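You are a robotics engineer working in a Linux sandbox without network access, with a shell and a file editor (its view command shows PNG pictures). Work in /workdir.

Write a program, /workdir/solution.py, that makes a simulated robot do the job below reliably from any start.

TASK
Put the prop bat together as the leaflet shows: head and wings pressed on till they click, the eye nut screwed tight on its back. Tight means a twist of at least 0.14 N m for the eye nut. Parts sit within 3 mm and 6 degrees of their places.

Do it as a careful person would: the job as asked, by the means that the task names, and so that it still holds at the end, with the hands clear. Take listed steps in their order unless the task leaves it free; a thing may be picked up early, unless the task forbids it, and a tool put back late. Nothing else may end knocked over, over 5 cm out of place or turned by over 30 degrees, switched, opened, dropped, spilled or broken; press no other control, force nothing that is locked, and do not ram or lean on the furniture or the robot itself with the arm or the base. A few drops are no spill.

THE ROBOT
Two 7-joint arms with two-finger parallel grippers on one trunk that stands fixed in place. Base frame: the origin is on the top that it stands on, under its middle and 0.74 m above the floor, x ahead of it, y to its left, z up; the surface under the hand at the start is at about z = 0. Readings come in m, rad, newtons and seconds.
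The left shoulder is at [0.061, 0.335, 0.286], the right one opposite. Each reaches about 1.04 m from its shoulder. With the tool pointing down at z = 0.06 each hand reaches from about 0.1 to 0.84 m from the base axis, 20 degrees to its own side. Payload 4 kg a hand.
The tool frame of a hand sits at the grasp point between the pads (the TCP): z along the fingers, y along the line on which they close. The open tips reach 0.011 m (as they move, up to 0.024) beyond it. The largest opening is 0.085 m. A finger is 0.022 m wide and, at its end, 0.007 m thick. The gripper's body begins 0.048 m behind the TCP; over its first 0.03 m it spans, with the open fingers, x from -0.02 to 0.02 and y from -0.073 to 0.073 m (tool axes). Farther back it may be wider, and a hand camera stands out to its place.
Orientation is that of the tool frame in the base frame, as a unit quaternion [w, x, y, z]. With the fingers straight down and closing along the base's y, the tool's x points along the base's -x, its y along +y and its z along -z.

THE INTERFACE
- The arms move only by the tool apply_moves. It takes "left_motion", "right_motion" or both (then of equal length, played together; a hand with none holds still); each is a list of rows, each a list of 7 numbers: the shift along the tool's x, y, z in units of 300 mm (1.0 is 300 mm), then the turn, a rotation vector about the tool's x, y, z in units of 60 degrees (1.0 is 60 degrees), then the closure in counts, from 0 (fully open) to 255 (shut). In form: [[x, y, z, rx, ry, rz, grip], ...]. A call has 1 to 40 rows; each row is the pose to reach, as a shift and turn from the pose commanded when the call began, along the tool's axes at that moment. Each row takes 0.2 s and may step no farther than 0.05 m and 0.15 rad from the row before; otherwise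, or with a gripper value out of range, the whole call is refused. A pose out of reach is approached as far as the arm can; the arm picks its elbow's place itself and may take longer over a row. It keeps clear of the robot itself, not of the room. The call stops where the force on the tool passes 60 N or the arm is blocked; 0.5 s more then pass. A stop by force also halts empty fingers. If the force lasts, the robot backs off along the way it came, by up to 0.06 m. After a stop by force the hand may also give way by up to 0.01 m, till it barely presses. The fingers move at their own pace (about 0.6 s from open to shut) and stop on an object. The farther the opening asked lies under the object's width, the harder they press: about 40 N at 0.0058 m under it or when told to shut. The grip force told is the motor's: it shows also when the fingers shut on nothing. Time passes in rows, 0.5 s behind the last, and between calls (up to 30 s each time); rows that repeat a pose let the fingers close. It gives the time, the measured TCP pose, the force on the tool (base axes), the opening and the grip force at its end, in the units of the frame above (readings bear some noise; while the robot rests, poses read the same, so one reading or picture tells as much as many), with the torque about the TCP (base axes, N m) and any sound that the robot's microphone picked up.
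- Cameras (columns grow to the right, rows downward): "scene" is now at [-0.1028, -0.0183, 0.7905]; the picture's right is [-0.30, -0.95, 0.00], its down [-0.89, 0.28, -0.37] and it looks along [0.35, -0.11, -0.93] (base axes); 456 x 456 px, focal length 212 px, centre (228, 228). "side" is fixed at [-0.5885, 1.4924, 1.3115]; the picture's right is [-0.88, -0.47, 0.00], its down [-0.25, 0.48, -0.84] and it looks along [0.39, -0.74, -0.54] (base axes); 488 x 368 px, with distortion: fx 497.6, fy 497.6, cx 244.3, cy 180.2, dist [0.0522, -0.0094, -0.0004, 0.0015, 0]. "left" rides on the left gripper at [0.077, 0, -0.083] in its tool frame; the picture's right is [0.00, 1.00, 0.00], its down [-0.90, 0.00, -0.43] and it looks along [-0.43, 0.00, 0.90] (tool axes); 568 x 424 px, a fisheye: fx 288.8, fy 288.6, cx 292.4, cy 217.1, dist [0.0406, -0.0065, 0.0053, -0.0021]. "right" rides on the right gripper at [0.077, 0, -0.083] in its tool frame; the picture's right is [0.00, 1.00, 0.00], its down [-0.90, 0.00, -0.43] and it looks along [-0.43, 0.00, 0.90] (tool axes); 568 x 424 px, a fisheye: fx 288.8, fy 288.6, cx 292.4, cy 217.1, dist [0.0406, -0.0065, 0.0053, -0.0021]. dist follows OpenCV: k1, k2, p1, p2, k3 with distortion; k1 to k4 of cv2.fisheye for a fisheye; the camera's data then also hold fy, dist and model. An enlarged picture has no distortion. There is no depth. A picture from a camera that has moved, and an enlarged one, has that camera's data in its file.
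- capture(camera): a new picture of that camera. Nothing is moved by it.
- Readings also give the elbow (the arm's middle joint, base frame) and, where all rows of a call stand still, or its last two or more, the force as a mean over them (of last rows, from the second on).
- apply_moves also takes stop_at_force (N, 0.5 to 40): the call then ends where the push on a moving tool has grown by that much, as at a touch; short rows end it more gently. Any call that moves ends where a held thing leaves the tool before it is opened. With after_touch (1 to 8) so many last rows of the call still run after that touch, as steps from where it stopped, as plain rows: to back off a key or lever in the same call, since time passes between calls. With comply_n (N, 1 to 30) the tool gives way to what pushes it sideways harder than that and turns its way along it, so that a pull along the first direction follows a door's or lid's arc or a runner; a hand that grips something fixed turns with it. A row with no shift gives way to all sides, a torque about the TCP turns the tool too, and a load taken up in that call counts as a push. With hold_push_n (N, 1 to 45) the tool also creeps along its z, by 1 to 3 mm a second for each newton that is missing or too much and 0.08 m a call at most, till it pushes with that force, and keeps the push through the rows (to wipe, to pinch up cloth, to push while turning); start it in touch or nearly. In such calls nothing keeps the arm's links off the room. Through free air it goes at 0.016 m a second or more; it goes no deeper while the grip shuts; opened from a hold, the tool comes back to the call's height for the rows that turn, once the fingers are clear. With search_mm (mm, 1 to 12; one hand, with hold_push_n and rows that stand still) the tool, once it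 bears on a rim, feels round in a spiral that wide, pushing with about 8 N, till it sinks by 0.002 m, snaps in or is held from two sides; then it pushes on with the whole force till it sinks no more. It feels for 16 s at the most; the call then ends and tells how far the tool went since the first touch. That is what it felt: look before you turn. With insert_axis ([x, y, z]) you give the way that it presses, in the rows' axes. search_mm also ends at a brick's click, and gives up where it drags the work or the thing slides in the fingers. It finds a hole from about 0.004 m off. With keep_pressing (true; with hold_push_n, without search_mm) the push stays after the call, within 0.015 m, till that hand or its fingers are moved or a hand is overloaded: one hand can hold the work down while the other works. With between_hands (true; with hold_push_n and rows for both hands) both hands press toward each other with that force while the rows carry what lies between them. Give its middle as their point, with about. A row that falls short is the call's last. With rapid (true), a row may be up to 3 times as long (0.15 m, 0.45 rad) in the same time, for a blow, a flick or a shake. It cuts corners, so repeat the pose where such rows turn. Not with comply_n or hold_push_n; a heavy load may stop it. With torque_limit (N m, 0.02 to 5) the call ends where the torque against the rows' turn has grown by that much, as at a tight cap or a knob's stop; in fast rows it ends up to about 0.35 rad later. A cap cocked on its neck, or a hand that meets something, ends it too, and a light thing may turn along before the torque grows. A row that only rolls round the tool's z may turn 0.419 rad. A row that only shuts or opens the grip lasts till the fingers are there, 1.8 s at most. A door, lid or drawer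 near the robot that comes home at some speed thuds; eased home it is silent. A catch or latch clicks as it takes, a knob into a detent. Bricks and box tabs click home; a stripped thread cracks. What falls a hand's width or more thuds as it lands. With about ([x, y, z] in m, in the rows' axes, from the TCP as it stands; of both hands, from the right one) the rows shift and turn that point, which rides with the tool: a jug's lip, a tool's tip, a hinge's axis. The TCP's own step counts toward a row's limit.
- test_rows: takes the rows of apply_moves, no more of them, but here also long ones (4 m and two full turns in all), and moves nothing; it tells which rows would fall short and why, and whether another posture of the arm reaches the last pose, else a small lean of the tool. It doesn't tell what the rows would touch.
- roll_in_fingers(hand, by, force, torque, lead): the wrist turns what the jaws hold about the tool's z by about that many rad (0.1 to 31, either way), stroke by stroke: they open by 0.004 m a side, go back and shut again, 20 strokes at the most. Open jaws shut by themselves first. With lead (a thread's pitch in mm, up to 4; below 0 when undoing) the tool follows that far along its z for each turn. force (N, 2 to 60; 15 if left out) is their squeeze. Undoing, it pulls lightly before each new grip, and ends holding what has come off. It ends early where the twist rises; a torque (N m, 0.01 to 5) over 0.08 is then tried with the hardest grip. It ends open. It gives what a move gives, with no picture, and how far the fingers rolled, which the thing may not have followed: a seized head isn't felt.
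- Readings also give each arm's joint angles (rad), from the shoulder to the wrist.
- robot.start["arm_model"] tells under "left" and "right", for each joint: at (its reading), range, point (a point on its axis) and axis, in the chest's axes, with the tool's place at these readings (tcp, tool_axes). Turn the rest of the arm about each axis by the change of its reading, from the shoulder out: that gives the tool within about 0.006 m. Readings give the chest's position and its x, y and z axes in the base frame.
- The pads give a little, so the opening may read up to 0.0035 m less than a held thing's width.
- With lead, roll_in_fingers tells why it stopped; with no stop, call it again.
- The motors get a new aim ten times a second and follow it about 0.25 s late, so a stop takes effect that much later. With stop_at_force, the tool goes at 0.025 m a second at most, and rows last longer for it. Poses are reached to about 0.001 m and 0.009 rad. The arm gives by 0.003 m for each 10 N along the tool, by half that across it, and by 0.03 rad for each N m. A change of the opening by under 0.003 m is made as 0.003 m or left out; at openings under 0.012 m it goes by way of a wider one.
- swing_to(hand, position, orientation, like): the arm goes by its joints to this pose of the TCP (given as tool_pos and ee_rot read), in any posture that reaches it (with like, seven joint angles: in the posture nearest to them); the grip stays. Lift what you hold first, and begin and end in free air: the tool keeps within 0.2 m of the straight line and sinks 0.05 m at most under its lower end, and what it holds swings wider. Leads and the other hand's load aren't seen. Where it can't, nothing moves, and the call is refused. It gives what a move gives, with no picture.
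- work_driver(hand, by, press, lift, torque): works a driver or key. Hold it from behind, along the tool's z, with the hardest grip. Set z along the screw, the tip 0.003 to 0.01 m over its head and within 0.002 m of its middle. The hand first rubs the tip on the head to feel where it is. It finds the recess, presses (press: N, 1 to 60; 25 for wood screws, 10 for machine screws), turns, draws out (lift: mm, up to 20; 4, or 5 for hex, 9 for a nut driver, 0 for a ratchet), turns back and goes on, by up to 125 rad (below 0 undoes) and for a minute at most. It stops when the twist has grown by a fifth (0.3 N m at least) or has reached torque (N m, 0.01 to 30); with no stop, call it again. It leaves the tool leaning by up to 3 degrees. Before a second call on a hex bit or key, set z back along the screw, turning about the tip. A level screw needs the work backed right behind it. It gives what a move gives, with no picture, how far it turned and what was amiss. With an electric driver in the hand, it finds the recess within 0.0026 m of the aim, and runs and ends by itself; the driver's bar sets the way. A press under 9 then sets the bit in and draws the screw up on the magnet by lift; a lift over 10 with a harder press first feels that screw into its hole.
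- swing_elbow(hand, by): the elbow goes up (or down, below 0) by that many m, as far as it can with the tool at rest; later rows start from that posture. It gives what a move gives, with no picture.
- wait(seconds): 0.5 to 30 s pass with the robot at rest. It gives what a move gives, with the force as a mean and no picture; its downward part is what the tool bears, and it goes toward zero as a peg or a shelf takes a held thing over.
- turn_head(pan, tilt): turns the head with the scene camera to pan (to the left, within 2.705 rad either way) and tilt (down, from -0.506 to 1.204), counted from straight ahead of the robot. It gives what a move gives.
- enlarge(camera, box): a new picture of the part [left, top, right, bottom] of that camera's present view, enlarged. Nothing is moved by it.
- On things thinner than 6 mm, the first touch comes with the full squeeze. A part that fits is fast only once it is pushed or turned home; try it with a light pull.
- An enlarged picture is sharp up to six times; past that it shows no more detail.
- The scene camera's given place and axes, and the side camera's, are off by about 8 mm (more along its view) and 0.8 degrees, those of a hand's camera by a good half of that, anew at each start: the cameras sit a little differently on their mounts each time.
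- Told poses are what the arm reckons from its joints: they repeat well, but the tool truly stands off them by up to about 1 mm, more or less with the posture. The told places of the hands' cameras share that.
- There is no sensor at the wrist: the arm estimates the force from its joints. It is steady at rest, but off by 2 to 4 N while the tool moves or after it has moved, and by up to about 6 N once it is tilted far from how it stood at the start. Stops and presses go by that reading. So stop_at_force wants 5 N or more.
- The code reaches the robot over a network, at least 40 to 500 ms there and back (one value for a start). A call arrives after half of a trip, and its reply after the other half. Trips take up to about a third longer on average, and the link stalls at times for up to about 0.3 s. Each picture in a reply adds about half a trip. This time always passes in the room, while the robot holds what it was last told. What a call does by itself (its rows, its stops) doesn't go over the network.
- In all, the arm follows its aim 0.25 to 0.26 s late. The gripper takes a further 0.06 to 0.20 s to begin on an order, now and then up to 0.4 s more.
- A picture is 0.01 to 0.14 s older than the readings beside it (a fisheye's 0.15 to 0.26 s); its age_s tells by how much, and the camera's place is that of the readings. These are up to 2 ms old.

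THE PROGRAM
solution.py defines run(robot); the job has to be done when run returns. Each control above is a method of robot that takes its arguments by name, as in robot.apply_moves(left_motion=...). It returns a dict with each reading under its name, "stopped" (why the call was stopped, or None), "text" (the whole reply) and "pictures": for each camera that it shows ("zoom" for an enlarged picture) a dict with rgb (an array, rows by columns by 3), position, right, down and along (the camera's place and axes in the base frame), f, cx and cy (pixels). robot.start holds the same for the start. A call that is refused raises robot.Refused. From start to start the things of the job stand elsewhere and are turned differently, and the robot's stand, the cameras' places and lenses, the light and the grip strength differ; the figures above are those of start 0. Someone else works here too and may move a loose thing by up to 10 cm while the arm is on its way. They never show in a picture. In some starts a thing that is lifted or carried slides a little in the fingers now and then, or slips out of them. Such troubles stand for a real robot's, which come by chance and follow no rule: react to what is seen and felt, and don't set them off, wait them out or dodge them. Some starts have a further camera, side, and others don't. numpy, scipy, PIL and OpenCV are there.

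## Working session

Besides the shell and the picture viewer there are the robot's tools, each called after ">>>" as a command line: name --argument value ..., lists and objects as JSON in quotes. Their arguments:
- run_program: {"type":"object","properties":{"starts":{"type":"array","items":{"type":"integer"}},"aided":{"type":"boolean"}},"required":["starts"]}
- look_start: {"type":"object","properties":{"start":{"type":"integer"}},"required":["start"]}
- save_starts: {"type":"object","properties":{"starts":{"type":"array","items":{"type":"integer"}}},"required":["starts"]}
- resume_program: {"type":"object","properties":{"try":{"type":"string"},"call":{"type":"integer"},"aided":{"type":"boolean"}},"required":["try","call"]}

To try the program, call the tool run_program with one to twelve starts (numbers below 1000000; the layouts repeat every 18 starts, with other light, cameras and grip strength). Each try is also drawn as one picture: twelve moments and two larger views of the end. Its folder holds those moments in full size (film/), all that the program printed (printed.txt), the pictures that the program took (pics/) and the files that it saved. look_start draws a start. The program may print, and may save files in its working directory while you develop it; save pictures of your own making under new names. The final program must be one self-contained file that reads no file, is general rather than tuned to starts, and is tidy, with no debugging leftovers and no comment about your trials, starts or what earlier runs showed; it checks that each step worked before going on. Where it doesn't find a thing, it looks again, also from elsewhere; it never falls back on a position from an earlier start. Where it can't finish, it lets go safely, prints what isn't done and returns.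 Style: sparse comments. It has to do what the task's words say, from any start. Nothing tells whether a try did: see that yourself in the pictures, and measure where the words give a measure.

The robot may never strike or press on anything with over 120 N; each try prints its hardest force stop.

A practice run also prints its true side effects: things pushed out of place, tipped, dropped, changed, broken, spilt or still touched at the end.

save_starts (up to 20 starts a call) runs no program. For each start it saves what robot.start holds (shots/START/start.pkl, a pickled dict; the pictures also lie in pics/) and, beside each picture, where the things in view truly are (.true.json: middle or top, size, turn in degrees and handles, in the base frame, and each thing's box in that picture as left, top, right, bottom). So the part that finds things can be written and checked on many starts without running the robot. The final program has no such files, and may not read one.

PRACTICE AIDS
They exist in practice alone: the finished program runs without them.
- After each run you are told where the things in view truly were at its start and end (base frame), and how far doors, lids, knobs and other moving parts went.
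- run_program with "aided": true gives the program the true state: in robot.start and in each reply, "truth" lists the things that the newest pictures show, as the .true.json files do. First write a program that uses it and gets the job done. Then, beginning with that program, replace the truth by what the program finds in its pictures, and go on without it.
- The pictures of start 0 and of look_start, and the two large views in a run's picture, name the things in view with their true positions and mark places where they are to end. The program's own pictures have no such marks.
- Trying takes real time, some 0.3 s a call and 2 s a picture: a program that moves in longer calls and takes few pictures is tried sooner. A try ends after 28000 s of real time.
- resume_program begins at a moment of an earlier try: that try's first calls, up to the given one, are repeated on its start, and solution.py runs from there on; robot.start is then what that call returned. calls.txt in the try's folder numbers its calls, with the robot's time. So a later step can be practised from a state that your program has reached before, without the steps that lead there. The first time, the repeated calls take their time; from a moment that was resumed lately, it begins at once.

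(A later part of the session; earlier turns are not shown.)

```bash
cd /workdir && cat src/e_arm.py src/f_parts.py src/g_plan.py
```

```text
# ---------------------------------------------------------------- arms

def link(axis, angle, length=0.0):
    """Poses that turn about y (1) or z (2) and then go along the new z."""
    i, j = (axis + 1) % 3, (axis + 2) % 3
    T = np.broadcast_to(np.eye(4), np.shape(angle) + (4, 4)).copy()
    T[..., i, i] = T[..., j, j] = np.cos(angle)
    T[..., j, i], T[..., i, j] = np.sin(angle), -np.sin(angle)
    T[..., :3, 3] = T[..., :3, 2] * length
    return T


def paced(path, stride, swing):
    """Picks poses from a dense path, at most `stride` and `swing` apart."""
    effort = np.cumsum([0] + [max(np.divide(apart(a, b), (stride, swing))) + 1e-9 for a, b in zip(path, path[1:])])
    count = int(np.ceil(effort[-1]))
    places = np.interp(np.arange(1, count + 1) * effort[-1] / count, effort, np.arange(len(path)))
    return [blend(path[int(k)], path[min(int(k) + 1, len(path) - 1)], k % 1) for k in places]


class Arm:
    UPPER, FORE, HAND = 0.421, 0.314, 0.3095
    HIGH, OPEN = 0.36, 0.085
    # Points of the hand and wrist, and how far each has to stay from the axis of an arm's base.
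    BULK = np.array([[0, 0, -310, 122], [0, 0, -200, 118], [90, 0, -110, 75], [0, 60, -70, 82], [0, -60, -70, 82]]) * MM

    def __init__(self, robot, side):
        model = robot.start['arm_model'][side]
        self.robot, self.side, self.state = robot, side, robot.start
        self.shoulder = np.r_[model['point'][0][:2], 0] + robot.start['chest position']
        self.sense = np.sign(model['axis'][0][2])
        self.lens = robot.start['pictures'][side]
        self.camera = inv(self.pose) @ camera_of(self.lens)
        self.count, self.tint, self.parked, self.calibrated = 0, None, False, False

    @property
    def pose(self):
        w, x, y, z = self.reading('ee_rot')
        return pose(self.reading('tool_pos'), Rotation.from_quat([x, y, z, w]).as_rotvec())

    @property
    def gap(self):
        return float(self.reading('finger_gap'))

    def reading(self, name):
        return np.array(self.state[f'{self.side}_{name}'])

    # The postures meant here have the elbow straight above the arm: the third joint stays at zero.

    def joints(self, T):
        d = T[..., :3, 3] - self.HAND * T[..., :3, 2] - self.shoulder
        bend = np.arccos((((d ** 2).sum(-1) - self.UPPER ** 2 - self.FORE ** 2) / (2 * self.UPPER * self.FORE)).clip(-1, 1))
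        swivel = np.arctan2(d[..., 1], d[..., 0])
        lean = np.arctan2(norm(d[..., :2], axis=-1), d[..., 2]) - np.arctan2(
            self.FORE * np.sin(bend), self.UPPER + self.FORE * np.cos(bend))
        M = link(1, -lean - bend) @ link(2, -swivel) @ T
        return np.stack([swivel, lean, 0 * lean, bend, -np.arctan2(M[..., 1, 2], M[..., 0, 2]),
                         np.arccos(M[..., 2, 2].clip(-1, 1)), np.arctan2(M[..., 2, 1], M[..., 2, 0])], -1)

    def forward(self, q):
        return (pose(self.shoulder) @ link(2, q[..., 0]) @ link(1, q[..., 1], self.UPPER) @ link(1, q[..., 3], self.FORE)
                @ link(2, -q[..., 4]) @ link(1, q[..., 5], self.HAND) @ link(2, np.pi - q[..., 6]))

    def roll(self):
        """The last joint's angle that the present pose would have, counted on from the one it has."""
        actual = self.sense * self.reading('joint angles')[6]
        return actual + wrap(self.joints(self.pose)[6] - actual)

    def strain(self, T):
        """0 for easy poses, up to 1 near the ends of the joints or the other arm's base, infinite beyond."""
        q = self.joints(T)
        aside = norm((carry(T, self.BULK[:, :3]) - self.shoulder * [1, -1, 1])[..., :2], axis=-1) - self.BULK[:, 3]
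        room = np.min([2.1 - abs(q[..., 0]), q[..., 1] + 0.6, (q[..., 3] - 0.4) * 0.6, (2.5 - q[..., 3]) * 1.5,
                       2.7 - abs(q[..., 4]), q[..., 5] - 0.15, 2.0 - q[..., 5], 2.9 - abs(q[..., 6]),
                       aside.min(-1) * 10], 0)
        return np.where(room > 0, (1 - room / 0.5).clip(0) ** 2, np.inf)

    def rows(self, path):
        steps = inv(self.pose) @ np.array(path)
        return [[*shift, *turn, self.count] for shift, turn in
                zip((steps[:, :3, 3] / 0.3).tolist(), (turn_of(steps) / (60 * DEG)).tolist())]

    def apply(self, rows, **options):
        self.parked = False
        self.state = self.robot.apply_moves(**{f'{self.side}_motion': rows}, **options)
        return self.state

    def follow(self, poses, **options):
        for k in range(0, len(poses), 18):
            reply = self.apply(self.rows(poses[k:k + 18] + poses[k:k + 18][-1:]), **options)
            if reply['stopped'] or 'out of reach' in reply['text']:
                raise Setback(f'the {self.side} arm was held up')

    def move(self, goal, stride=0.02, **options):
        self.follow(paced([self.pose, goal], stride, 0.1), **options)

    def settle(self, goal):
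        for _ in range(4):
            shift, turn = apart(self.pose, goal)
            if shift < 0.4 * MM and turn < 0.6 * DEG:
                return
            self.move(goal)

    def nudge(self, shift, stride=2 * MM, **options):
        """Shifts the commanded pose, which in contact is not the measured one."""
        count = int(np.ceil(norm(shift) / stride))
        poses = [pose(np.multiply(shift, k / count)) @ self.pose for k in [*range(1, count + 1), count, count]]
        return self.apply(self.rows(poses), **options)

    def wait(self):
        self.apply([[0.0] * 6 + [self.count]] * 3)

    def touch_down(self, reach, step=MM, force=3.5):
        """Sinks step by step until the tool bears on something, then eases off. Gives the pose at the touch."""
        self.wait()
        idle, asked = self.reading('force')[2], self.pose[2, 3]
        for _ in range(int(reach / step)):
            self.nudge(-step * UP)
            asked -= step
            if self.reading('force')[2] - idle > force:
                break
        touch = self.pose
        self.nudge(UP * max(touch[2, 3] - asked, 0.1 * MM))
        return touch

    def held_fast(self):
        """Tries with a light pull whether what the hand holds is fixed."""
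        idle, steps, fast = self.reading('force')[2], 0, False
        while steps < 5 and not fast:
            self.nudge(1.2 * MM * UP)
            steps, fast = steps + 1, self.reading('force')[2] < idle - 5
        if fast:
            self.nudge(-1.2 * MM * steps * UP)
        return fast

    def grip(self, opening):
        self.count = int(np.clip(round((0.0852 - opening) / 0.000336), 0, 255)) if opening else 255
        for _ in range(2):
            self.apply([[0.0] * 6 + [self.count]])

    def can_follow(self, poses):
        rows = np.array(self.rows(poses[::-max(2, len(poses) // 30)][::-1]))
        for before, turn in zip(rows[:, 3:6], rows[1:, 3:6]):
            other_way = turn - 6 * turn / (norm(turn) + 1e-9)
            if norm(other_way - before) < norm(turn - before):
                turn[:] = other_way
        try:
            return 'every row is in reach' in self.robot.test_rows(**{f'{self.side}_motion': rows.tolist()})['text']
        except self.robot.Refused:
            return False

    def ways(self, goal, obstacles, load=None):
        """Clear ways up, across and down to the goal, the lowest and straightest first."""
        start, roll, shares = self.pose, self.roll(), np.linspace(0, 1, 50)[:, None]
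        found = []
        for level in (0.0, 0.07, 0.09, 0.12, 0.16, 0.21, 0.28, self.HIGH):
            ends = np.array([raised(T, max(0, level - T[2, 3])) for T in (start, goal)])
            a, b = self.joints(ends)
            a[6] = roll + wrap(a[6] - roll)
            direct = self.forward(a + shares * (b - a))
            miss = ends[:, :3, 3] - direct[[0, -1], :3, 3]
            direct[:, :3, 3] += miss[0] + shares * (miss[1] - miss[0])
            direct[:, 2, 3] = np.linspace(*ends[:, 2, 3], len(direct))
            for bow in ((0, 0), (0.08, 0), (0.16, 0), (-0.08, 0), (0.04, 0.1), (0.04, -0.1)):
                across = direct.copy()
                across[:, :2, 3] += np.sqrt(4 * shares * (1 - shares)) * bow
                cost = obstacles.hand_cost(across, self.gap)
                if load is not None:
                    cost += obstacles.cost(across, load, 10 * MM)
                cost = cost.max() + cost.mean() + 4 * level + 6 * norm(bow) + 20 * np.isinf(self.strain(across)).mean()
                found.append((cost, np.concatenate([start[None], across, goal[None]])))
        return [path for cost, path in sorted(found, key=lambda f: f[0]) if np.isfinite(cost)]

    def travel(self, goal, obstacles, load=None):
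        """Goes to the goal round the obstacles; `load` holds points of what is carried, in the tool frame."""
        for last_try in (False, True):
            for path in self.ways(goal, obstacles, load)[:6]:
                poses = paced(path, *((0.045, 0.13) if load is None else (0.03, 0.1)))
                if self.can_follow(poses):
                    return self.follow(poses)
            if not last_try:
                self.state = self.robot.swing_elbow(hand=self.side, by=0.3)
        raise Setback(f'the {self.side} arm found no way')

    def above(self, T, roll=None):
        """An easy pose, high over the table, from which T is reached directly."""
        q = self.joints(T)
        radius = np.clip(norm(T[:2, 3] - self.shoulder[:2]), 0.3, 0.5)
        roll = np.clip(q[6] if roll is None else roll, -2.7, 2.7)
        return flat(*self.shoulder[:2], q[0]) @ flat(radius, 0, roll, self.HIGH) @ FINGERS_DOWN

    def rise(self, obstacles):
        if self.pose[2, 3] < self.HIGH - 0.03:
            try:
                self.travel(self.above(self.pose, self.roll()), obstacles)
            except Setback:
                self.apply(self.rows(paced([self.pose, raised(self.pose, self.HIGH - self.pose[2, 3])], 0.04, 0.1)))
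        if self.pose[2, 3] < 0.2:
            raise Setback(f'the {self.side} arm could not rise')

    def swing(self, goal, obstacles):
        """Rises, then goes by the joints to a high pose and into the usual posture."""
        self.rise(obstacles)
        self.parked = False
        x, y, z, w = Rotation.from_matrix(goal[:3, :3]).as_quat().tolist()
        like = self.joints(goal) * [self.sense, 1, 1, 1, self.sense, 1, self.sense]
        try:
            self.state = self.robot.swing_to(hand=self.side, position=goal[:3, 3].tolist(), orientation=[w, x, y, z],
                                             like=like.tolist())
        except self.robot.Refused:
            self.travel(goal, obstacles)
        if apart(self.pose, goal)[0] > 0.03:
            raise Setback(f'the {self.side} arm could not swing over')

    def park(self, obstacles):
        if not self.parked:
            outward = flat(*self.shoulder[:2], 1.1 * np.sign(self.shoulder[1]))
            self.swing(outward @ pose((0.45, 0, 0.4)) @ FINGERS_DOWN, obstacles)
            self.parked = True

    def capture(self):
        return self.picture(self.robot.capture(camera=self.side))

    def look(self, points, margin=0.012):
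        """An enlarged picture of these points."""
        camera = self.pose @ self.camera
        uv = project(self.lens, camera, points)
        low, high = uv.min(0), uv.max(0)
        size = np.array(self.lens['rgb'].shape[1::-1])
        half = (high - low).max() / 2 + margin * self.lens['f'] / norm(points.mean(0) - camera[:3, 3])
        half = np.clip(half, 30, size.min() / 2)
        middle = np.clip((low + high) / 2, half, size - half)
        window = np.round(np.r_[middle - half, middle + half]).astype(int).tolist()
        return self.picture(self.robot.enlarge(camera=self.side, box=window))

    def picture(self, reply):
        data = next(iter(reply['pictures'].values()))
        return Picture(data, self.pose @ self.camera).without(fingers(self.gap), self.pose, 1.2 * MM)

    def calibrate(self):
        """Finds how the camera sits on its mount from the outlines of the finger pads."""
        sights = []
        for opening in (0.028, self.OPEN):
            self.grip(opening)
            shape = fingers(self.gap)
            for pads in [shape.hulls[:2]] if opening < 0.05 else [shape.hulls[:1], shape.hulls[1:2]]:
                data = self.look(carry(self.pose, np.vstack(pads))).data
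                sights.append((Picture(data, np.eye(4)), shape))
        found = fit(sights, inv(self.camera), (3, 3.5, 7, 0.3, 0.3, 0.05),
                    (14, 14, 10, 6, 4, 2.5, 1.5, 1, 0.6, 0.6, 0.4, 0.4), pivot=np.eye(4))
        if found.matched > 0.85:
            self.camera, self.calibrated = inv(found.pose), True


# ---------------------------------------------------------------- parts

def grasps(centre, closing, variants, width, opening, cost=0.0, mounts=(), up=UP):
    """Tool poses in a part's frame. A variant is a lean about the closing line (degrees), how far the tips go
    past the centre and how far the pads are set aside (mm). Those with a lean in `mounts` can fit the part."""
    closing = unit(closing)
    across = unit(np.cross(up, closing))
    up = np.cross(closing, across)
    for lean, depth, aside in variants:
        z = -(np.cos(lean * DEG) * up + np.sin(lean * DEG) * across)
        at = (centre + z * depth + aside * np.cross(closing, z)) * MM - z * tip_reach(width * MM)
        for y in (closing, -closing):
            yield Grasp(frame(np.cross(y, z), y, z, at), width * MM, opening * MM, lean in mounts, cost)


def either_way(*variants):
    return [*variants, *((-lean, depth, -aside) for lean, depth, aside in variants if lean)]


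class Part:
    """`ups` are the part's own directions that may point up as it lies on the table, the usual ones first.
    `push` is the most force (N) that pressing it on may take."""

    def __init__(self, name, shape, ups, usual, holds, seat=(0, 0, 0), push=0):
        self.name, self.shape, self.usual, self.grasps, self.push = name, shape, usual, holds, push
        self.seat = pose(np.multiply(seat, MM))
        self.rests = [self.laid(pose(turn=Rotation.align_vectors([UP], [up])[0].as_rotvec())) for up in ups]
        self.rim = shape.points[np.unique(np.round(shape.points / 0.012), axis=0, return_index=True)[1]]
        self.wobble = (0.3, 0.2, 6)[usual - 1]
        self.play = (1.5, 0.3, 1.5, 1.5, 5, 1.5) if shape.dark else (0.6, 0.3, 3, 0.5, 2, 0.5)
        self.likeness = 0.7 if shape.dark else 0.58
        self.pose, self.held, self.merit, self.mounted, self.doubted = None, None, 0.0, False, False
        self.mishaps = np.zeros((2, len(holds)))

    def unsure(self):
        return self.pose is None or self.merit < self.likeness + 0.12

    def laid(self, T):
        """The pose raised or lowered till the part just lies on the table."""
        return raised(T, -carry(T, self.shape.points)[:, 2].min() if T[2, 2] < 0.999 else -T[2, 3])


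def make_parts():
    body = Part('body', Shape(body_hulls(), pale=[rod((0, 0, 0), (0, 0, 12), 48, 24)]), [UP], 1,
                [*grasps((-15, 0, 58), (0, 1, 0), either_way((0, 7, 0), (22, 6, -1), (42, 5, -3)), 38.5, 49)])
    holds = [*grasps((5.5, 0, 21.3), (0.967, 0, -0.255),
                     either_way((0, 6, 0), (18, 6, 0), (36, 5, 0), (52, 5, 0), (70, 5, 0)), 37.4, 52, mounts=[0])]
    for angle, width in ((22, 34), (-22, 34), (45, 32), (-45, 32), (68, 31.5), (-68, 31.5), (90, 31.5)):
        closing = np.array([np.cos(angle * DEG), np.sin(angle * DEG), 0])
        holds += grasps((1.9, 0, 21) + (width - 31.5) * closing, closing,
                        either_way((32, 4.5, 0), (52, 4.5, 0), (70, 4.5, 0), (92, 5, 0)), width, 52, 1 - abs(angle) / 180)
    sides = [(0, 0.945, 0.326), (-0.39, 0.87, 0.29), (-0.55, 0.83, 0), (0.63, 0.76, 0.15)]
    ups = [UP, *((x, sign * y, z) for x, y, z in sides for sign in (1, -1)),
           (-0.76, 0, -0.65), (0.93, 0, -0.35), (1, 0, 0), (-0.72, 0, 0.69)]
    head = Part('head', head_shape(), ups, 3, holds, (49, 0, 52), 30)
    wings = []
    for name, sign in (('left wing', 1), ('right wing', -1)):
        holds = grasps((0, sign, 9), (sign, 0, 0), either_way((0, 3.5, 0), (22, 3, -2), (42, 3.5, -5)), 16, 32, mounts=[0, 22])
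        holds = [g._replace(cost=0.3 * (g.pose[1, 0] * sign < 0) + 0.3 * abs(g.pose[1, 2])) for g in holds]
        holds += grasps((0, 0, 12), (0, 1, 0), either_way((0, 2.5, 0), (22, 1.5, -5), (42, 2.5, -7)), 16, 32, cost=1.0)
        wings.append(Part(name, Shape(wing_hulls() if sign > 0 else mirrored(wing_hulls())), [UP], 1, holds,
                          (8, 31 * sign, 58), 45))
    lying = (0, 0.978, -0.208)
    nut = Part('eye nut', Shape(nut_hulls(), dark=False), [lying, UP], 2,
               [*grasps((0, 0, 21.5), (1, 0, 0), [(57, 3.2, 8), (62, 3.2, 8), (80, 2.8, 6), (102, 4.6, 0), (130, 2.8, -7)], 28.9, 42),
                *grasps((0, 0, 21.5), (0, 1, 0), either_way((0, 10.5, 0), (25, 7, 0)), 6, 25, mounts=[0]),
                *grasps((0, 0.3, 18), (0, 0.208, 0.978), either_way((0, 5, 0), (28, 3, -6)), 36, 50, 0.6, up=lying)],
               (-12, 0, 77))
    return body, head, *wings, nut


# ---------------------------------------------------------------- planning

HOVER = 0.06
STROKE = np.linspace(0, np.pi, 7)
Move = namedtuple('Move', 'part arm grasp place seat')


def tool_cost(arms, T, opening, obstacles):
    """What it costs each arm to work at these tool poses; the arms are the last axis."""
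    strain = np.stack([arm.strain(T) + 0.3 * arm.strain(raised(T, HOVER)) for arm in arms], -1)
    possible = np.isfinite(strain).any(-1)
    strain[possible] += obstacles.hand_cost(T[possible], opening)[:, None]
    return strain


def hold_costs(arms, part, poses, obstacles):
    """Costs of holding the part where it lies on the table, by pose, arm and grasp."""
    costs = np.full((len(poses), 2, len(part.grasps)), np.inf)
    for k, grasp in enumerate(part.grasps):
        T = poses @ grasp.pose
        clear = (carry(T, pad_points(grasp.width, grasp.opening))[..., 2].min(-1) > -1 * MM) & (abs(T[:, 2, 1]) < 0.45)
        clear &= T[:, 2, 2] < -0.4
        costs[clear, :, k] = tool_cost(arms, T[clear], grasp.opening, obstacles) + 0.3 * (1 + T[clear, 2, 2:3]) + grasp.cost
    return costs + 0.15 * part.mishaps ** 2


def seats(part, body_pose):
    """The poses in which the part may go onto the body; only the nut has a choice."""
    yaws = np.zeros(1) if part.push else np.arange(0, 180, 15) * DEG
    return (body_pose @ part.seat)[..., None, :, :] @ link(2, yaws)


def mount_costs(arms, part, body_poses, obstacles):
    """Costs of fitting the part, by pose of the body, seat, arm and grasp."""
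    goals = seats(part, body_poses)
    costs = np.full(goals.shape[:-2] + (2, len(part.grasps)), np.inf)
    for k, grasp in enumerate(part.grasps):
        if grasp.mounts:
            T = goals @ grasp.pose
            if part.push:
                costs[..., k] = tool_cost(arms, T, grasp.opening, obstacles) + grasp.cost
            else:
                sweep = tool_cost(arms, T[..., None, :, :] @ link(2, STROKE), 0.04, obstacles).max(-2)
                rolls = np.stack([arm.joints(T)[..., 6] for arm in arms], -1)
                costs[..., k] = np.where(rolls > 0, sweep, np.inf)
    return costs + 0.15 * part.mishaps ** 2


def spots(floor, near, reach, step, turn):
    """Upright poses over the free table."""
    every = int(round(step / CELL))
    places = GRID[::every, ::every][floor[::every, ::every]]
    places = places[(norm(places - near[:2], axis=1) < reach) & (places[:, 0] > 0.1)]
    poses = link(2, np.tile(np.arange(0, 360, turn) * DEG, (len(places), 1)))
    poses[..., :2, 3] = places[:, None]
    return poses.reshape(-1, 4, 4)


def cheapest_transfer(poses, holding, finish):
    """poses[0] is where the part lies and the others are where it may be set down; `finish` is the cost of ending
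    at each. Gives the cost, arm, grasp and pose of the first of up to three transfers."""
    value = finish[1:]
    for _ in range(2):
        onward = (holding[1:] + value[:, None, None]).min(0, initial=np.inf)
        value = np.minimum(finish[1:], (holding[1:] + onward).min((1, 2)) + 1.5)
    total = holding[0] + holding[1:] + (value + 1.5 * norm(poses[1:, :2, 3] - poses[0, :2, 3], axis=1))[:, None, None] + 1.5
    if not np.isfinite(total).any():
        return np.inf, None, None, None
    place, arm, grasp = np.unravel_index(total.argmin(), total.shape)
    return total.min(), arm, grasp, poses[1 + place]


class Planner:
    def __init__(self, arms, parts):
        self.arms, self.parts, self.body = arms, parts, parts[0]
        self.map(np.zeros(CELLS), np.zeros(CELLS, bool))

    def map(self, heights, bare):
        self.heights = with_robot(heights, [arm.shoulder for arm in self.arms])
        self.floor = ndimage.binary_erosion(bare & (self.heights == 0), np.ones((13, 13)))

    def obstacles(self, leave_out=(), finished=False):
        """The things on the table; with `finished`, the bat takes the room that it will take in the end."""
        heights = self.heights
        for part in self.parts:
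            if self.where(part) is not None and part not in leave_out:
                heights = with_hulls(heights, part.shape.hulls, self.where(part))
            if finished and part.push:
                heights = with_hulls(heights, part.shape.hulls, self.body.pose @ part.seat)
        return Obstacles(heights)

    def where(self, part):
        if part.mounted:
            return None if self.body.pose is None else self.body.pose @ part.seat
        return part.pose

    def bat(self):
        return [part for part in self.parts if part.mounted or part is self.body]

    def next_move(self, part, ahead=False):
        """Either the grasp and seat that fit the part, or a place to set it down on the way there, or None.
        Planning `ahead` leaves the part where it can be taken beside the finished bat."""
        fitting = mount_costs(self.arms, part, self.body.pose, self.obstacles([part, *self.bat()]))
        now, later = self.obstacles([part]), self.obstacles([part], True)
        here = part.laid(part.pose)
        here = here if abs(here[2, 3] - part.pose[2, 3]) < 3 * MM else part.pose
        present = hold_costs(self.arms, part, here[None], now)[0]
        if not np.isfinite(present).any():
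            return None
        lying = [part.laid(flat(*-here[:2, 3], 0) @ here)] * bool(here[2, 2] < 0.95)
        for rests, near, reach in ((lying, self.body.pose, 0.6), (part.rests, here, 0.2)):
            poses = spots(self.floor, near[:3, 3], reach, 0.04, 30)
            poses = np.concatenate([poses, *(poses @ rest for rest in rests)])
            poses = np.concatenate([here[None], poses[later.bare(poses, part.rim)]])
            holding = hold_costs(self.arms, part, poses, later)
            if not ahead:
                holding[0] = present
            direct = np.where(poses[:, 2, 2, None, None] > 0.95, holding + fitting.min(0), np.inf)
            finish = direct.min((1, 2)) + norm(poses[:, :2, 3] - self.body.pose[:2, 3], axis=1)
            holding[0] = present
            cost, arm, grasp, target = cheapest_transfer(poses, holding, finish)
            if cost < finish[0]:
                return Move(part, self.arms[arm], part.grasps[grasp], target, None)
            if np.isfinite(finish[0]):
                arm, grasp = np.unravel_index(direct[0].argmin(), direct[0].shape)
                return Move(part, self.arms[arm], part.grasps[grasp], None, fitting[:, arm, grasp].argmin())
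        return None

    def body_move(self, blocked=None):
        """The shortest move of the bat that leaves room for all that goes on it and round a part that it blocks.
        None if it is best left where it is."""
        body, fixed = self.body, Obstacles(self.heights)
        wanted = [part for part in self.parts[1:] if not part.mounted]
        rim = np.vstack([carry(part.seat, part.rim) for part in self.bat()])

        def costs(poses):
            total = np.zeros(len(poses))
            for part in self.parts[1:4]:
                for yaw in (0, -12 * DEG):
                    total += fixed.cost(poses @ link(2, yaw) @ part.seat, part.rim) * (1 + (yaw == 0))
            for part in wanted:
                possible = np.isfinite(total)
                total[possible] += mount_costs(self.arms, part, poses[possible], fixed).min((1, 2, 3), initial=np.inf)
            if blocked:
                room = norm((carry(poses, rim) - blocked.shape.centre(blocked.pose))[..., :2], axis=-1).min(-1)
                total += 100 * (blocked.shape.radius + 0.05 - room).clip(0)
            return total

        here = costs(body.pose[None])[0]
        if here < 1.5:
            return None
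        others = self.obstacles(self.bat())
        poses = spots(self.floor, body.pose[:3, 3], 0.2, 0.02, 20)
        poses = np.concatenate([body.pose[None], poses[others.cost(poses, rim, 0) < 1]])
        finish = costs(poses) + 10 * norm(poses[:, :2, 3] - body.pose[:2, 3], axis=1) + 0.3 * abs(
            turn_of(inv(body.pose) @ poses)[:, 2])
        for part in wanted:
            if part.pose is not None:
                finish += 15 * (0.16 - norm(poses[:, :2, 3] - part.pose[:2, 3], axis=1)).clip(0)
        holding = hold_costs(self.arms, body, poses, others)
        holding[0] = hold_costs(self.arms, body, poses[:1], self.obstacles([body]))[0]
        cost, arm, grasp, target = cheapest_transfer(poses, holding, finish)
        return Move(body, self.arms[arm], body.grasps[grasp], target, None) if cost < here + 1 + 20 * bool(blocked) else None
```

```bash
cd /workdir && cat dev/trace.py dev/sm.py dev/tr.sh dev/pl.py dev/fv.py dev/ed.py dev/build.sh dev/res.py; ls runs/028_start6 runs/028_start6/film
```

```text
# ---- development only: tracing
import pickle as _pk, time as _time, traceback as _tb, zlib as _zl
np.set_printoptions(precision=1, suppress=True, linewidth=220)
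_F = open('trace.txt', 'w'); _G = open('moves.txt', 'w'); _S = dict(n=0, depth=0, truth={}, pic=0, fits=[], job=None)
_NM = {'body':'bat body','head':'bat head','left wing':'left bat wing','right wing':'right bat wing','eye nut':'eye nut'}
_MID = {'head':[5.3,0,24.7],'eye nut':[0,0,18.7],'body':[-1.6,0,42],'left wing':[-4.3,63.5,7.7],'right wing':[-4.3,-63.5,7.7]}
def _log(*a): print(f"{_S['n']:4d}", ' ' * _S['depth'], *a, file=_F, flush=True)
class _Rec:
    def __init__(s, r): s.__dict__['r'] = r
    def __getattr__(s, n):
        v = getattr(s.r, n)
        if n in ('start', 'Refused'): return v
        def f(**kw):
            _S['n'] += 1
            try: o = v(**kw)
            except s.r.Refused as e: _log('REFUSED', n, str(e)[:200]); raise
            if n in ('capture', 'enlarge'):
                _S['pic'] += 1; _S['truth'] = {t['name']: t for t in o.get('truth') or []}
            elif n == 'test_rows':
                if 'every row' not in o['text']:
                    a = _S['job'].arms['right_motion' in kw]; r = np.array(list(kw.values())[0][-1])
                    _log('TEST', o['text'][:260].replace('\n', ' '), a.reading('joint angles'), a.joints(a.pose), a.joints(a.pose @ pose(r[:3] * 0.3, r[3:6] * 60 * DEG)))
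            else:
                x = [l for l in o['text'].split('\n') if 'heard' in l or 'out of reach' in l]
                for sd in ('left', 'right'):
                    if sd + '_motion' in kw or kw.get('hand') == sd:
                        print(_S['n'], n[:5], sd[0], len(kw.get(sd + '_motion', [])), 'p', np.array(o[sd + '_tool_pos']) / MM, 'F', np.array(o[sd + '_force']), 'T', np.array(o[sd + '_torque']) * 10,
                              'gap', round(o[sd + '_finger_gap'] / MM, 1), 'q', np.array(o[sd + '_joint angles']), file=_G, flush=True)
                if o['stopped'] or x: _log('EVENT', n, str(o['stopped'])[:150], x, [round(o[k + '_finger_gap'] / MM, 1) for k in ('left', 'right')])
            return o
        return f
def _err(name, T):
    t = _S['truth'].get(_NM[name])
    if not t or T is None: return ''
    c = carry(T, np.array([_MID[name]]) * MM)[0]
    return f"err {(c - t['centre']) / MM} yaw {wrap(yaw_of(T) - t['yaw'] * DEG) / DEG:.1f} tilt {np.arccos(np.clip(T[2,2],-1,1)) / DEG:.1f}/{t['tilt']}"
def _p(T): return 'None' if T is None else f'{T[:3,3] / MM} y{yaw_of(T) / DEG:.0f} t{np.arccos(np.clip(T[2,2],-1,1)) / DEG:.0f}'
def _wrap(cls, name, before=None, after=None):
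    old = getattr(cls, name)
    def new(*a, **k):
        if before: _log(name, before(*a, **k))
        _S['depth'] += 1
        try: r = old(*a, **k)
        except Setback as e:
            _S['depth'] -= 1
            if not hasattr(e, 'told'): e.told = 1; _log('SETBACK in', name, e)
            raise
        _S['depth'] -= 1
        if after: _log(name, '->', after(r, *a, **k))
        return r
    setattr(cls, name, new)
_fit = fit
def fit(sights, T, doubt, *a, **k):
    r = _fit(sights, T, doubt, *a, **k); _S['last'] = r
    _S.setdefault('q', []).append(f'{r.matched:.2f}/{r.seen:.2f}')
    p, sh = sights[0]
    _S['fits'].append(dict(n=_S['n'], pic=_S['pic'], camera=p.camera, hidden=_zl.compress(np.packbits(p.hidden).tobytes()), guess=T, doubt=doubt, args=a, kw=k, result=tuple(r),
                           lens={x: y for x, y in p.data.items() if x != 'rgb'}, uv=outline(p, sh, r.pose)[1].astype(np.float16), points=len(sh.points), truth=_S['truth']))
    _S.setdefault('rgb', {}).setdefault(_S['pic'], cv2.imencode('.png', p.data['rgb'])[1]) if len(sights) == 1 else None
    return r
def _q():
    q = _S.pop('q', []); return f"pic {_S['pic']} q " + ' '.join(q)
def _st(arm): return f"z {arm.pose[2,3] / MM:.1f} F {arm.reading('force')} gap {arm.gap / MM:.1f} g {float(arm.reading('gripper_force')):.0f}"
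_wrap(Job, 'scan', lambda s, st, *a: st)
_wrap(Arm, 'calibrate', None, lambda r, s: f'{s.calibrated} {_q()}')
_wrap(Job, 'examine', None, lambda r, s, arm, part, guess, *a: f'{part.name} {r.merit:.2f} {_p(r.pose)} {_q()} {_err(part.name, r.pose)}')
_wrap(Job, 'step', lambda s, m: f"{m.part.name} {m.arm.side} g{[g is m.grasp for g in m.part.grasps].index(True)} " + (f'seat {m.seat}' if m.seat is not None else '> ' + _p(m.place)))
_wrap(Arm, 'held_fast', None, lambda r, s: r)
_wrap(Job, 'nut_heading', None, lambda r, s, p: f'{r} {_q()}')
_wrap(Job, 'take', None, lambda r, s, part, arm, g: 'None' if not r else f"{_st(arm)} off {(part.held @ g.pose)[:3,3] / MM} {turn_of(part.held @ g.pose) / DEG} q3 {arm.reading('joint angles')[2]:.1f}")
_lih = Job.look_in_hand
def _ih(s, arm, part):
    held = part.held; _S.pop('q', 0); _lih(s, arm, part); r = part.held
    c = pose((0, 0, tip_reach(arm.gap) - 5 * MM)); D = inv(c) @ r @ inv(held) @ c
    _log('in_hand ->', f'{_q()} moved {D[:3,3] / MM} {turn_of(D) / DEG} {_err(part.name, arm.pose @ r)} gap {arm.gap / MM:.1f}')
Job.look_in_hand = _ih
_wrap(Job, 'line_up', None, lambda r, s, arm, part, g, seat: f"{_q()} body {_err('body', s.body.pose)} off {(arm.pose[:3,3] - r[:3,3]) / MM} home z {r[2,3] / MM:.1f} {_st(arm)}")
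_wrap(Job, 'slip_on', None, lambda r, s, arm, home: f'off {(arm.pose[:3,3] - home[:3,3]) / MM}')
_wrap(Arm, 'nudge', None, lambda r, s, shift, *a, **k: f'{np.asarray(shift) / MM} {_st(s)}')
_wrap(Job, 'twist', None, lambda r, s, arm, held, a: f"{a / DEG:.0f} along {r / DEG:.1f} sum {s.turned / TURN:.2f} {_q()} {_st(arm)} Tz {arm.reading('torque')[2]:.2f} " + ' '.join(f"{n[:3]} {t['yaw']} {np.array(t['centre']) / MM}" for n, t in _S['truth'].items() if n in ('eye nut', 'bat body')))
for _n in ('travel', 'follow', 'swing', 'rise'): _wrap(Arm, _n)
def _timed(name):
    old = getattr(Planner, name)
    def new(s, *a):
        t = _time.process_time(); r = old(s, *a); t = _time.process_time() - t
        if t > 6 or (r is None and name == 'next_move'): _log('NOPLAN' if r is None else 'SLOW', name, [getattr(x, 'name', x) for x in a], f'{t:.0f}s')
        return r
    setattr(Planner, name, new)
_timed('next_move'); _timed('body_move')
_wrap(Arm, 'touch_down', None, lambda r, s, *a, **k: f'pads at {carry(r, pad_points(s.gap))[:, 2].min() / MM:.1f}')
_wrap(Job, 'press_on'); _wrap(Job, 'screw_on')
def _snap(s):
    return dict(arms=[{k: (dict(v, rgb=np.zeros_like(v['rgb'])) if k == 'lens' else {a: b for a, b in v.items() if a.startswith(('left', 'right'))} if k == 'state' else v) for k, v in a.__dict__.items() if k != 'robot'} for a in s.arms],
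                parts=[dict(pose=p.pose, merit=p.merit, mounted=p.mounted, mishaps=p.mishaps.copy()) for p in s.parts], heights=s.planner.heights, floor=s.planner.floor)
_step = Job.step
def _stp(s, *a):
    _S.setdefault('snaps', {})[_S['n']] = _zl.compress(_pk.dumps(_snap(s))); _pk.dump(_S['snaps'], open('snaps.pkl', 'wb')); return _step(s, *a)
Job.step = _stp
_RESUME = None
def _restore(s, r):
    import base64
    d = _pk.loads(_zl.decompress(base64.b64decode(_RESUME)))
    s.arms = [Arm.__new__(Arm) for _ in range(2)]
    for a, v in zip(s.arms, d['arms']): a.__dict__.update(v); a.robot = r
    s.parts = make_parts(); s.body, s.nut = s.parts[0], s.parts[-1]; s.tight = False; s.turned = 0.0; s.near = -0.2
    for p, v in zip(s.parts, d['parts']): p.__dict__.update(v)
    s.planner = Planner(s.arms, s.parts); s.planner.heights, s.planner.floor = d['heights'], d['floor']; s.survey = lambda: None
_init = Job.__init__
def _i(s, r): (_restore if _RESUME else _init)(s, r); _S['job'] = s
Job.__init__ = _i
_run = run
def run(robot):
    t0 = _time.process_time()
    try: _run(_Rec(robot))
    except Exception: _log(_tb.format_exc()); print(_tb.format_exc()[-400:])
    j = _S['job']; _log('END', [(p.name, p.mounted) for p in j.parts[1:]], j.tight, f"cpu {_time.process_time() - t0:.0f} pics {_S['pic']}")
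    _pk.dump(dict(fits=_S['fits'], rgb=_S.get('rgb'), heights=j.planner.heights.astype(np.float16), floor=j.planner.floor), open('fits.pkl', 'wb'))
# summary of a run: sm.py run [pattern]
import sys,glob,re
pat=re.compile(sys.argv[2] if len(sys.argv)>2 else 'SETBACK|NOPLAN|REFUSED|END|Error|EVENT.*(force|block|reach|thud|crack|left the)')
for d in sorted(glob.glob(f'/workdir/runs/{int(sys.argv[1]):03d}_start*'),key=lambda d:int(d.split('start')[1])):
    print('##',d.split('/')[-1])
    try: L=open(d+'/trace.txt').read().split('\n')
    except Exception as e: print(e); continue
    last=None;k=0
    for l in L:
        if pat.search(l):
            key=re.sub(r'^\s*\d+\s+','',l)
            if key==last: continue
            last=key;k+=1
            if k<=int(sys.argv[3] if len(sys.argv)>3 else 8) or 'END' in l: print(re.sub(r' +',' ',l)[:230].replace("[('head', True), ('left wing', True), ('right wing', True), ('eye nut', True)]",'ALL'))
#!/bin/bash
# tr.sh run start from to [exclude]
awk -v a=$3 -v b=$4 '$1>=a && $1<=b' /workdir/runs/$(printf %03d $1)_start$2/trace.txt | grep -vE "${5:-twist|nudge|touch_down|calib}" | sed -E 's/  */ /g; s/ q( [0-9.]+\/[0-9.]+){4,}/ q.../; s/; the commanded.*//' | cut -c1-${W:-190}
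# offline planner state from a snapshot
import pickle,zlib,glob,time
from ns import *
np.set_printoptions(precision=2,suppress=True,linewidth=200)
def state(run,start,call=None):
    d=glob.glob(f'/workdir/runs/{int(run):03d}_start{start}')[0]
    S=pickle.load(open(d+'/snaps.pkl','rb'))
    if call is None: print(list(S)); call=list(S)[-1]
    d=pickle.loads(zlib.decompress(S[call]))
    arms=[Arm.__new__(Arm) for _ in range(2)]
    for a,v in zip(arms,d['arms']): a.__dict__.update(v)
    parts=make_parts()
    for p,v in zip(parts,d['parts']):
        p.pose,p.mounted=v['pose'],v['mounted']
        if v['mishaps'].shape==p.mishaps.shape: p.mishaps=v['mishaps']
    P=Planner(arms,parts); P.heights,P.floor=d['heights'],d['floor']
    return P
def tell(m):
    if m is None: return 'None'
    return f"{m.part.name} {m.arm.side} g{[g is m.grasp for g in m.part.grasps].index(True)} "+(f'seat {m.seat}' if m.seat is not None else f'> {m.place[:3,3]} up {m.place[2,:3]} yaw {yaw_of(m.place)/DEG:.0f}')
# usage: fv.py run start fitidx... | 'pic:a,b'
import sys,pickle,zlib
from ns import *
def loadfits(run,start='*'):
    d=glob.glob(f'/workdir/runs/{int(run):03d}_start{start}')[0]
    return pickle.load(open(d+'/fits.pkl','rb'))
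def getpic(D,f):
    rgb=cv2.imdecode(D['rgb'][f['pic']],1)
    p=Picture(dict(f['lens'],rgb=rgb),f['camera'])
    p.hidden=np.unpackbits(np.frombuffer(zlib.decompress(f['hidden']),np.uint8))[:rgb.shape[0]*rgb.shape[1]].reshape(rgb.shape[:2])>0
    return p
def show(D,f):
    p=getpic(D,f); im=p.data['rgb'].copy()
    edge=p.hidden^ndimage.binary_erosion(p.hidden); im[edge]=(0,120,255)
    for u in f['uv'].astype(float):
        x,y=np.round(u).astype(int)
        if 0<=y<im.shape[0] and 0<=x<im.shape[1]: im[y:y+2,x:x+2]=(255,0,0) if p.hidden[y,x] else (0,255,0)
    return im
if __name__=='__main__':
    D=loadfits(sys.argv[1],sys.argv[2]); pics=[int(a) for a in sys.argv[3].split(',')]
    fs=[]
    for n in pics:
        c=[f for f in D['fits'] if f['pic']==n]
        fs+= c if len(sys.argv)>4 else [max(c,key=lambda f:f['result'][1])]
    sheet([show(D,f) for f in fs],min(3,len(fs)),size=440,tags=[f"p{f['pic']} {f['result'][1]:.2f}/{f['result'][2]:.2f}" for f in fs])
def sub(f,a,b,n=1):
    f=f if '/' in f else __import__('glob').glob(f'/workdir/src/{f}_*.py')[0]
    s=open(f).read(); assert s.count(a)>=1,(f,a); open(f,'w').write(s.replace(a,b) if n==0 else s.replace(a,b,n))
def between(f,a,b,new):
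    f=f if '/' in f else __import__('glob').glob(f'/workdir/src/{f}_*.py')[0]
    s=open(f).read(); i=s.index(a); j=s.index(b,i+1) if b else len(s); open(f,'w').write(s[:i]+new+s[j:])
#!/bin/bash
cd /workdir
if [ "$1" = final ]; then cat src/*.py > solution.py; else cat src/*.py dev/trace.py > solution.py; fi
python -m py_compile solution.py && wc -l solution.py
# res.py run start call [extra.py]: builds a solution.py that goes on from the state saved at that call
import sys,glob,pickle,base64,subprocess
subprocess.run(['/workdir/dev/build.sh'])
d=glob.glob(f'/workdir/runs/{int(sys.argv[1]):03d}_start{sys.argv[2]}')[0]
S=pickle.load(open(d+'/snaps.pkl','rb')); print(list(S))
with open('/workdir/solution.py','a') as f:
    f.write(f'\n_RESUME = {base64.b64encode(S[int(sys.argv[3])])!r}\n')
    if len(sys.argv)>4: f.write(open(sys.argv[4]).read())
runs/028_start6:
calls.txt
film
film.png
fits.pkl
moves.txt
pics
printed.txt
snaps.pkl
solution.py
trace.txt

runs/028_start6/film:
00_0s.png
01_29s.png
02_59s.png
03_85s.png
04_107s.png
05_139s.png
06_175s.png
07_222s.png
08_276s.png
09_323s.png
10_404s.png
11_482s.png
```

```bash
cd /workdir && python dev/sm.py 28; dev/tr.sh 28 6 0 2000 'twist|nudge|touch_down|calib' | tail -60
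```

```text
## 028_start2
 544 END ALL True cpu 45 pics 65
## 028_start5
 213 SETBACK in take the left wing was not gripped well
 347 EVENT apply_moves stopped in row 5 (right hand): the held thing left the tool; the commanded pose is now the measured one [] [32.1, 0.0]
 347 SETBACK in follow the right arm was held up
 381 EVENT apply_moves stopped in row 3 (left hand): the held thing left the tool; the commanded pose is now the measured one [] [0.0, 24.8]
 381 SETBACK in follow the left arm was held up
 647 END ALL True cpu 59 pics 70
## 028_start6
 116 SETBACK in take the right wing was not gripped well
 158 NOPLAN next_move ['eye nut', True] 0s
 285 NOPLAN next_move ['eye nut', False] 0s
 288 END [('head', True), ('left wing', True), ('right wing', True), ('eye nut', False)] False cpu 41 pics 45
## 028_start8
 132 SETBACK in take the right wing was not gripped well
 572 END ALL True cpu 34 pics 63
## 028_start13
 519 END ALL True cpu 34 pics 58
## 028_start15
 203 SETBACK in line_up the bat is not where it was
 206 EVENT apply_moves stopped in row 17 (left hand): the force on the tool passed its limit at 72 N (the readings are from after the stop); the commanded pose is now the me [] [36.7, 42.0]
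 206 SETBACK in follow the left arm was held up
 315 NOPLAN next_move ['left wing', False] 0s
 339 EVENT apply_moves stopped in row 4 (left hand): the held thing left the tool; the commanded pose is now the measured one [] [0.0, 84.8]
 339 SETBACK in follow the left arm was held up
 350 NOPLAN next_move ['left wing', False] 0s
 660 END ALL True cpu 110 pics 78
## 028_start16
 109 EVENT apply_moves stopped in row 14 (right hand): the held thing left the tool; the commanded pose is now the measured one [] [84.9, 0.0]
 109 SETBACK in follow the right arm was held up
 171 SETBACK in take the right wing was not gripped well
 368 EVENT apply_moves stopped in row 19 (right hand): the held thing left the tool; the commanded pose is now the measured one ['heard: thud'] [32.0, 0.0]
 368 SETBACK in follow the right arm was held up
 401 SETBACK in take the right wing was not gripped well
 672 END ALL True cpu 93 pics 77
## 028_start17
 581 END ALL True cpu 29 pics 61
 14 examine -> head 0.24 [ 210.2 -160.2 -0.6] y110 t9 pic 6 q... err [-130. 371.9 8.6] yaw 34.7 tilt 8.8/71
 15 examine -> left wing 0.32 [ 129.3 -297.6 -0.1] y-117 t0 pic 7 q... err [ 81.7 394. -0.3] yaw 130.6 tilt 0.1/0
 16 examine -> left wing 0.22 [ 264.2 -102.4 0. ] y1 t0 pic 8 q... err [153.1 678. -0.3] yaw -111.3 tilt 0.0/0
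 17 examine -> right wing 0.89 [ 217.9 -393.6 0.7] y-157 t0 pic 9 q 0.83/1.00 0.89/1.00 err [-1. -0.5 0.3] yaw 1.0 tilt 0.1/0
 18 examine -> eye nut 0.35 [ 207.1 -151.6 0. ] y-179 t0 pic 10 q... err [-165.9 516.4 12.7] yaw -153.2 tilt 0.0/102
 19 examine -> eye nut 0.32 [ 277.5 -165.2 9.9] y-140 t102 pic 11 q... err [-107.2 516.8 -0. ] yaw -114.1 tilt 102.0/102
 19 scan (1, 0.05)
 24 examine -> head 0.44 [315.7 135. 6. ] y43 t65 pic 13 q... err [ -4. 654.8 -1.2] yaw -32.3 tilt 64.6/71
 25 examine -> left wing 0.20 [ 234.1 -103.2 -0.1] y-15 t0 pic 14 q... err [140. 676.3 -0.3] yaw -126.6 tilt 0.0/0
 26 examine -> left wing 0.39 [264. 232.7 -0.1] y13 t0 pic 15 q... err [ 139.4 1010.6 -0.3] yaw -98.9 tilt 0.0/0
 27 examine -> eye nut 0.84 [208.5 215.4 0.1] y153 t0 pic 16 q... err [-164.5 883.4 12.8] yaw 178.6 tilt 0.0/102
 27 scan (1, -0.45)
 32 examine -> body 0.97 [ 202.1 -558.9 0.9] y-119 t0 pic 18 q 0.97/1.00 err [ 0.1 -0.5 0.9] yaw 0.4 tilt 0.4/0
 33 examine -> head 0.98 [ 316.5 -528. 8.9] y76 t72 pic 19 q 0.98/1.00 err [-0.4 1.2 0.6] yaw 0.9 tilt 72.0/71
 33 scan (1, -0.7)
 38 examine -> left wing 0.82 [ 161.1 -689. 0.1] y112 t0 pic 21 q... err [-2.1 0.1 -0. ] yaw 0.1 tilt 0.2/0
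 38 scan (0, -0.2)
 48 scan (0, 0.05)
 52 scan (0, 0.3)
 56 scan (0, 0.55)
 60 step head right g7 > [ 310. -460. 0.] y-30 t0
 67 examine -> head 0.99 [ 317.1 -529.8 8. ] y76 t71 pic 29 q 0.99/1.00 err [ 0.1 -0.3 0.1] yaw 1.1 tilt 70.9/71
 79 take -> z 31.5 F [0.1 0.4 1. ] gap 37.3 g 42 off [ 0.2 0. -0.3] [-0.3 -0.3 -0.2] q3 0.0
 84 in_hand -> pic 30 q 1.00/0.77 moved [ 0.2 -0.1 -0.2] [-2.3 -0.7 0.7] err [-0.1 -0.3 0.3] yaw -0.3 tilt 1.0/0 gap 37.3
 93 step right wing right g7 > [ 390. -540. 0.] y180 t0
 101 examine -> right wing 0.90 [ 216.8 -393.6 0.9] y-157 t0 pic 31 q 0.90/1.00 err [-2.1 -0.5 0.8] yaw 1.0 tilt 0.3/0
 116 SETBACK in take the right wing was not gripped well
 116 step right wing right g14 > [ 270. -740. 0.] y30 t0
 124 examine -> right wing 0.10 [ 162. -326. 0.] y64 t0 pic 32 q... err [-55.7 -32.4 -0.2] yaw -136.7 tilt 0.0/0
 124 take -> None
 124 scan (1, -0.45)
 131 examine -> right wing 0.81 [ 289. -385.7 0. ] y-159 t0 pic 34 q... err [-3.2 -0.1 -0.4] yaw 0.4 tilt 0.2/0
 131 step right wing right g7 > [ 390. -540. 0.] y180 t0
 137 examine -> right wing 0.89 [ 290.8 -386.1 0.5] y-158 t0 pic 35 q 0.89/1.00 err [-1.8 -0.5 0.4] yaw 0.8 tilt 0.3/0
 145 take -> z 29.9 F [-0.2 -0.2 1.2] gap 16.1 g 43 off [-0.5 -0. 0.2] [-0.1 0.1 -0.2] q3 -0.0
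 149 in_hand -> pic 36 q 0.96/0.26 moved [ 0.4 -0. -0.5] [-0.4 0.1 -0.1] err [-1.7 0.4 0.5] yaw 1.4 tilt 0.3/0 gap 16.1
 158 NOPLAN next_move ['eye nut', True] 0s
 158 step head right g0 seat 0
 166 examine -> head 1.00 [ 309.7 -461. 0.5] y-30 t1 pic 37 q 1.00/1.00 err [-0.5 -0.5 0.1] yaw 0.0 tilt 0.5/0
 175 take -> z 37.7 F [-0.8 -0.7 1.3] gap 37.3 g 42 off [ 0.3 0. -0.2] [-0.2 -0.1 -0.2] q3 0.0
 179 in_hand -> pic 38 q 0.99/0.79 moved [-0.2 -0. -0.1] [-0.7 -0.1 -0.2] err [-0.1 0.7 -0.1] yaw -0.3 tilt 0.8/1 gap 37.3
 183 line_up -> pic 39 q 0.99/0.96 0.99/0.96 body err [-0. -0.9 0.8] yaw 0.3 tilt 0.3/0 off [ 0.2 0.2 12.8] home z 90.2 z 103.0 F [-0.6 -1.8 0.8] gap 37.3 g 42
 184 slip_on -> off [0.3 0.2 5.9]
 190 EVENT apply_moves None ['heard: snap'] [84.9, 37.3]
 194 step left wing right g2 seat 0
 202 examine -> left wing 0.97 [ 163.2 -688.4 0.7] y112 t0 pic 40 q 0.97/1.00 err [-0.1 0.8 0.6] yaw 0.0 tilt 0.2/0
 210 take -> z 30.7 F [-2.1 -2.5 3. ] gap 16.1 g 43 off [-0.2 -0. 0.6] [ 0.4 -0. 0.3] q3 -0.2
 215 in_hand -> pic 41 q 0.90/0.47 moved [0.2 0.1 0.7] [ 0.1 -0. 0.6] err [-0.1 -0.5 -0.1] yaw -0.4 tilt 0.3/0 gap 16.1
 222 line_up -> pic 42 q 0.96/0.42 0.96/0.52 body err [-0.6 -0.8 0.2] yaw 0.5 tilt 0.3/0 off [ 0.2 -0.4 12.9] home z 88.7 z 101.6 F [-1.6 -1.5 -0.7] gap 16.1 g 42
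 227 slip_on -> off [0.6 0.3 4.9]
 235 EVENT apply_moves None ['heard: snap'] [84.9, 16.1]
 239 step right wing right g0 seat 0
 247 examine -> right wing 0.93 [ 391. -539.9 0.5] y-180 t0 pic 43 q... err [-0.9 -0.3 0.1] yaw 1.1 tilt 0.2/0
 256 take -> z 31.4 F [-1.4 -0.4 1.2] gap 16.1 g 42 off [-0.6 0. 1.1] [-0.3 0.3 -0.1] q3 -0.0
 263 in_hand -> pic 44 q 0.84/0.75 moved [ 0.6 -0. 0.2] [-2.4 -1.6 -0.8] err [-1.2 -0.5 -1. ] yaw 1.1 tilt 2.6/0 gap 16.1
 270 line_up -> pic 45 q 1.00/0.45 0.98/0.66 body err [0.4 0.6 0.6] yaw 0.6 tilt 0.4/0 off [-0.5 0.5 13.3] home z 89.7 z 103.0 F [-0.1 -1.6 -1.7] gap 16.1 g 43
 275 slip_on -> off [ 0.2 -0.1 4.7]
 281 EVENT apply_moves None ['heard: snap'] [84.9, 16.1]
 285 NOPLAN next_move ['eye nut', False] 0s
 288 END [('head', True), ('left wing', True), ('right wing', True), ('eye nut', False)] False cpu 41 pics 45
```

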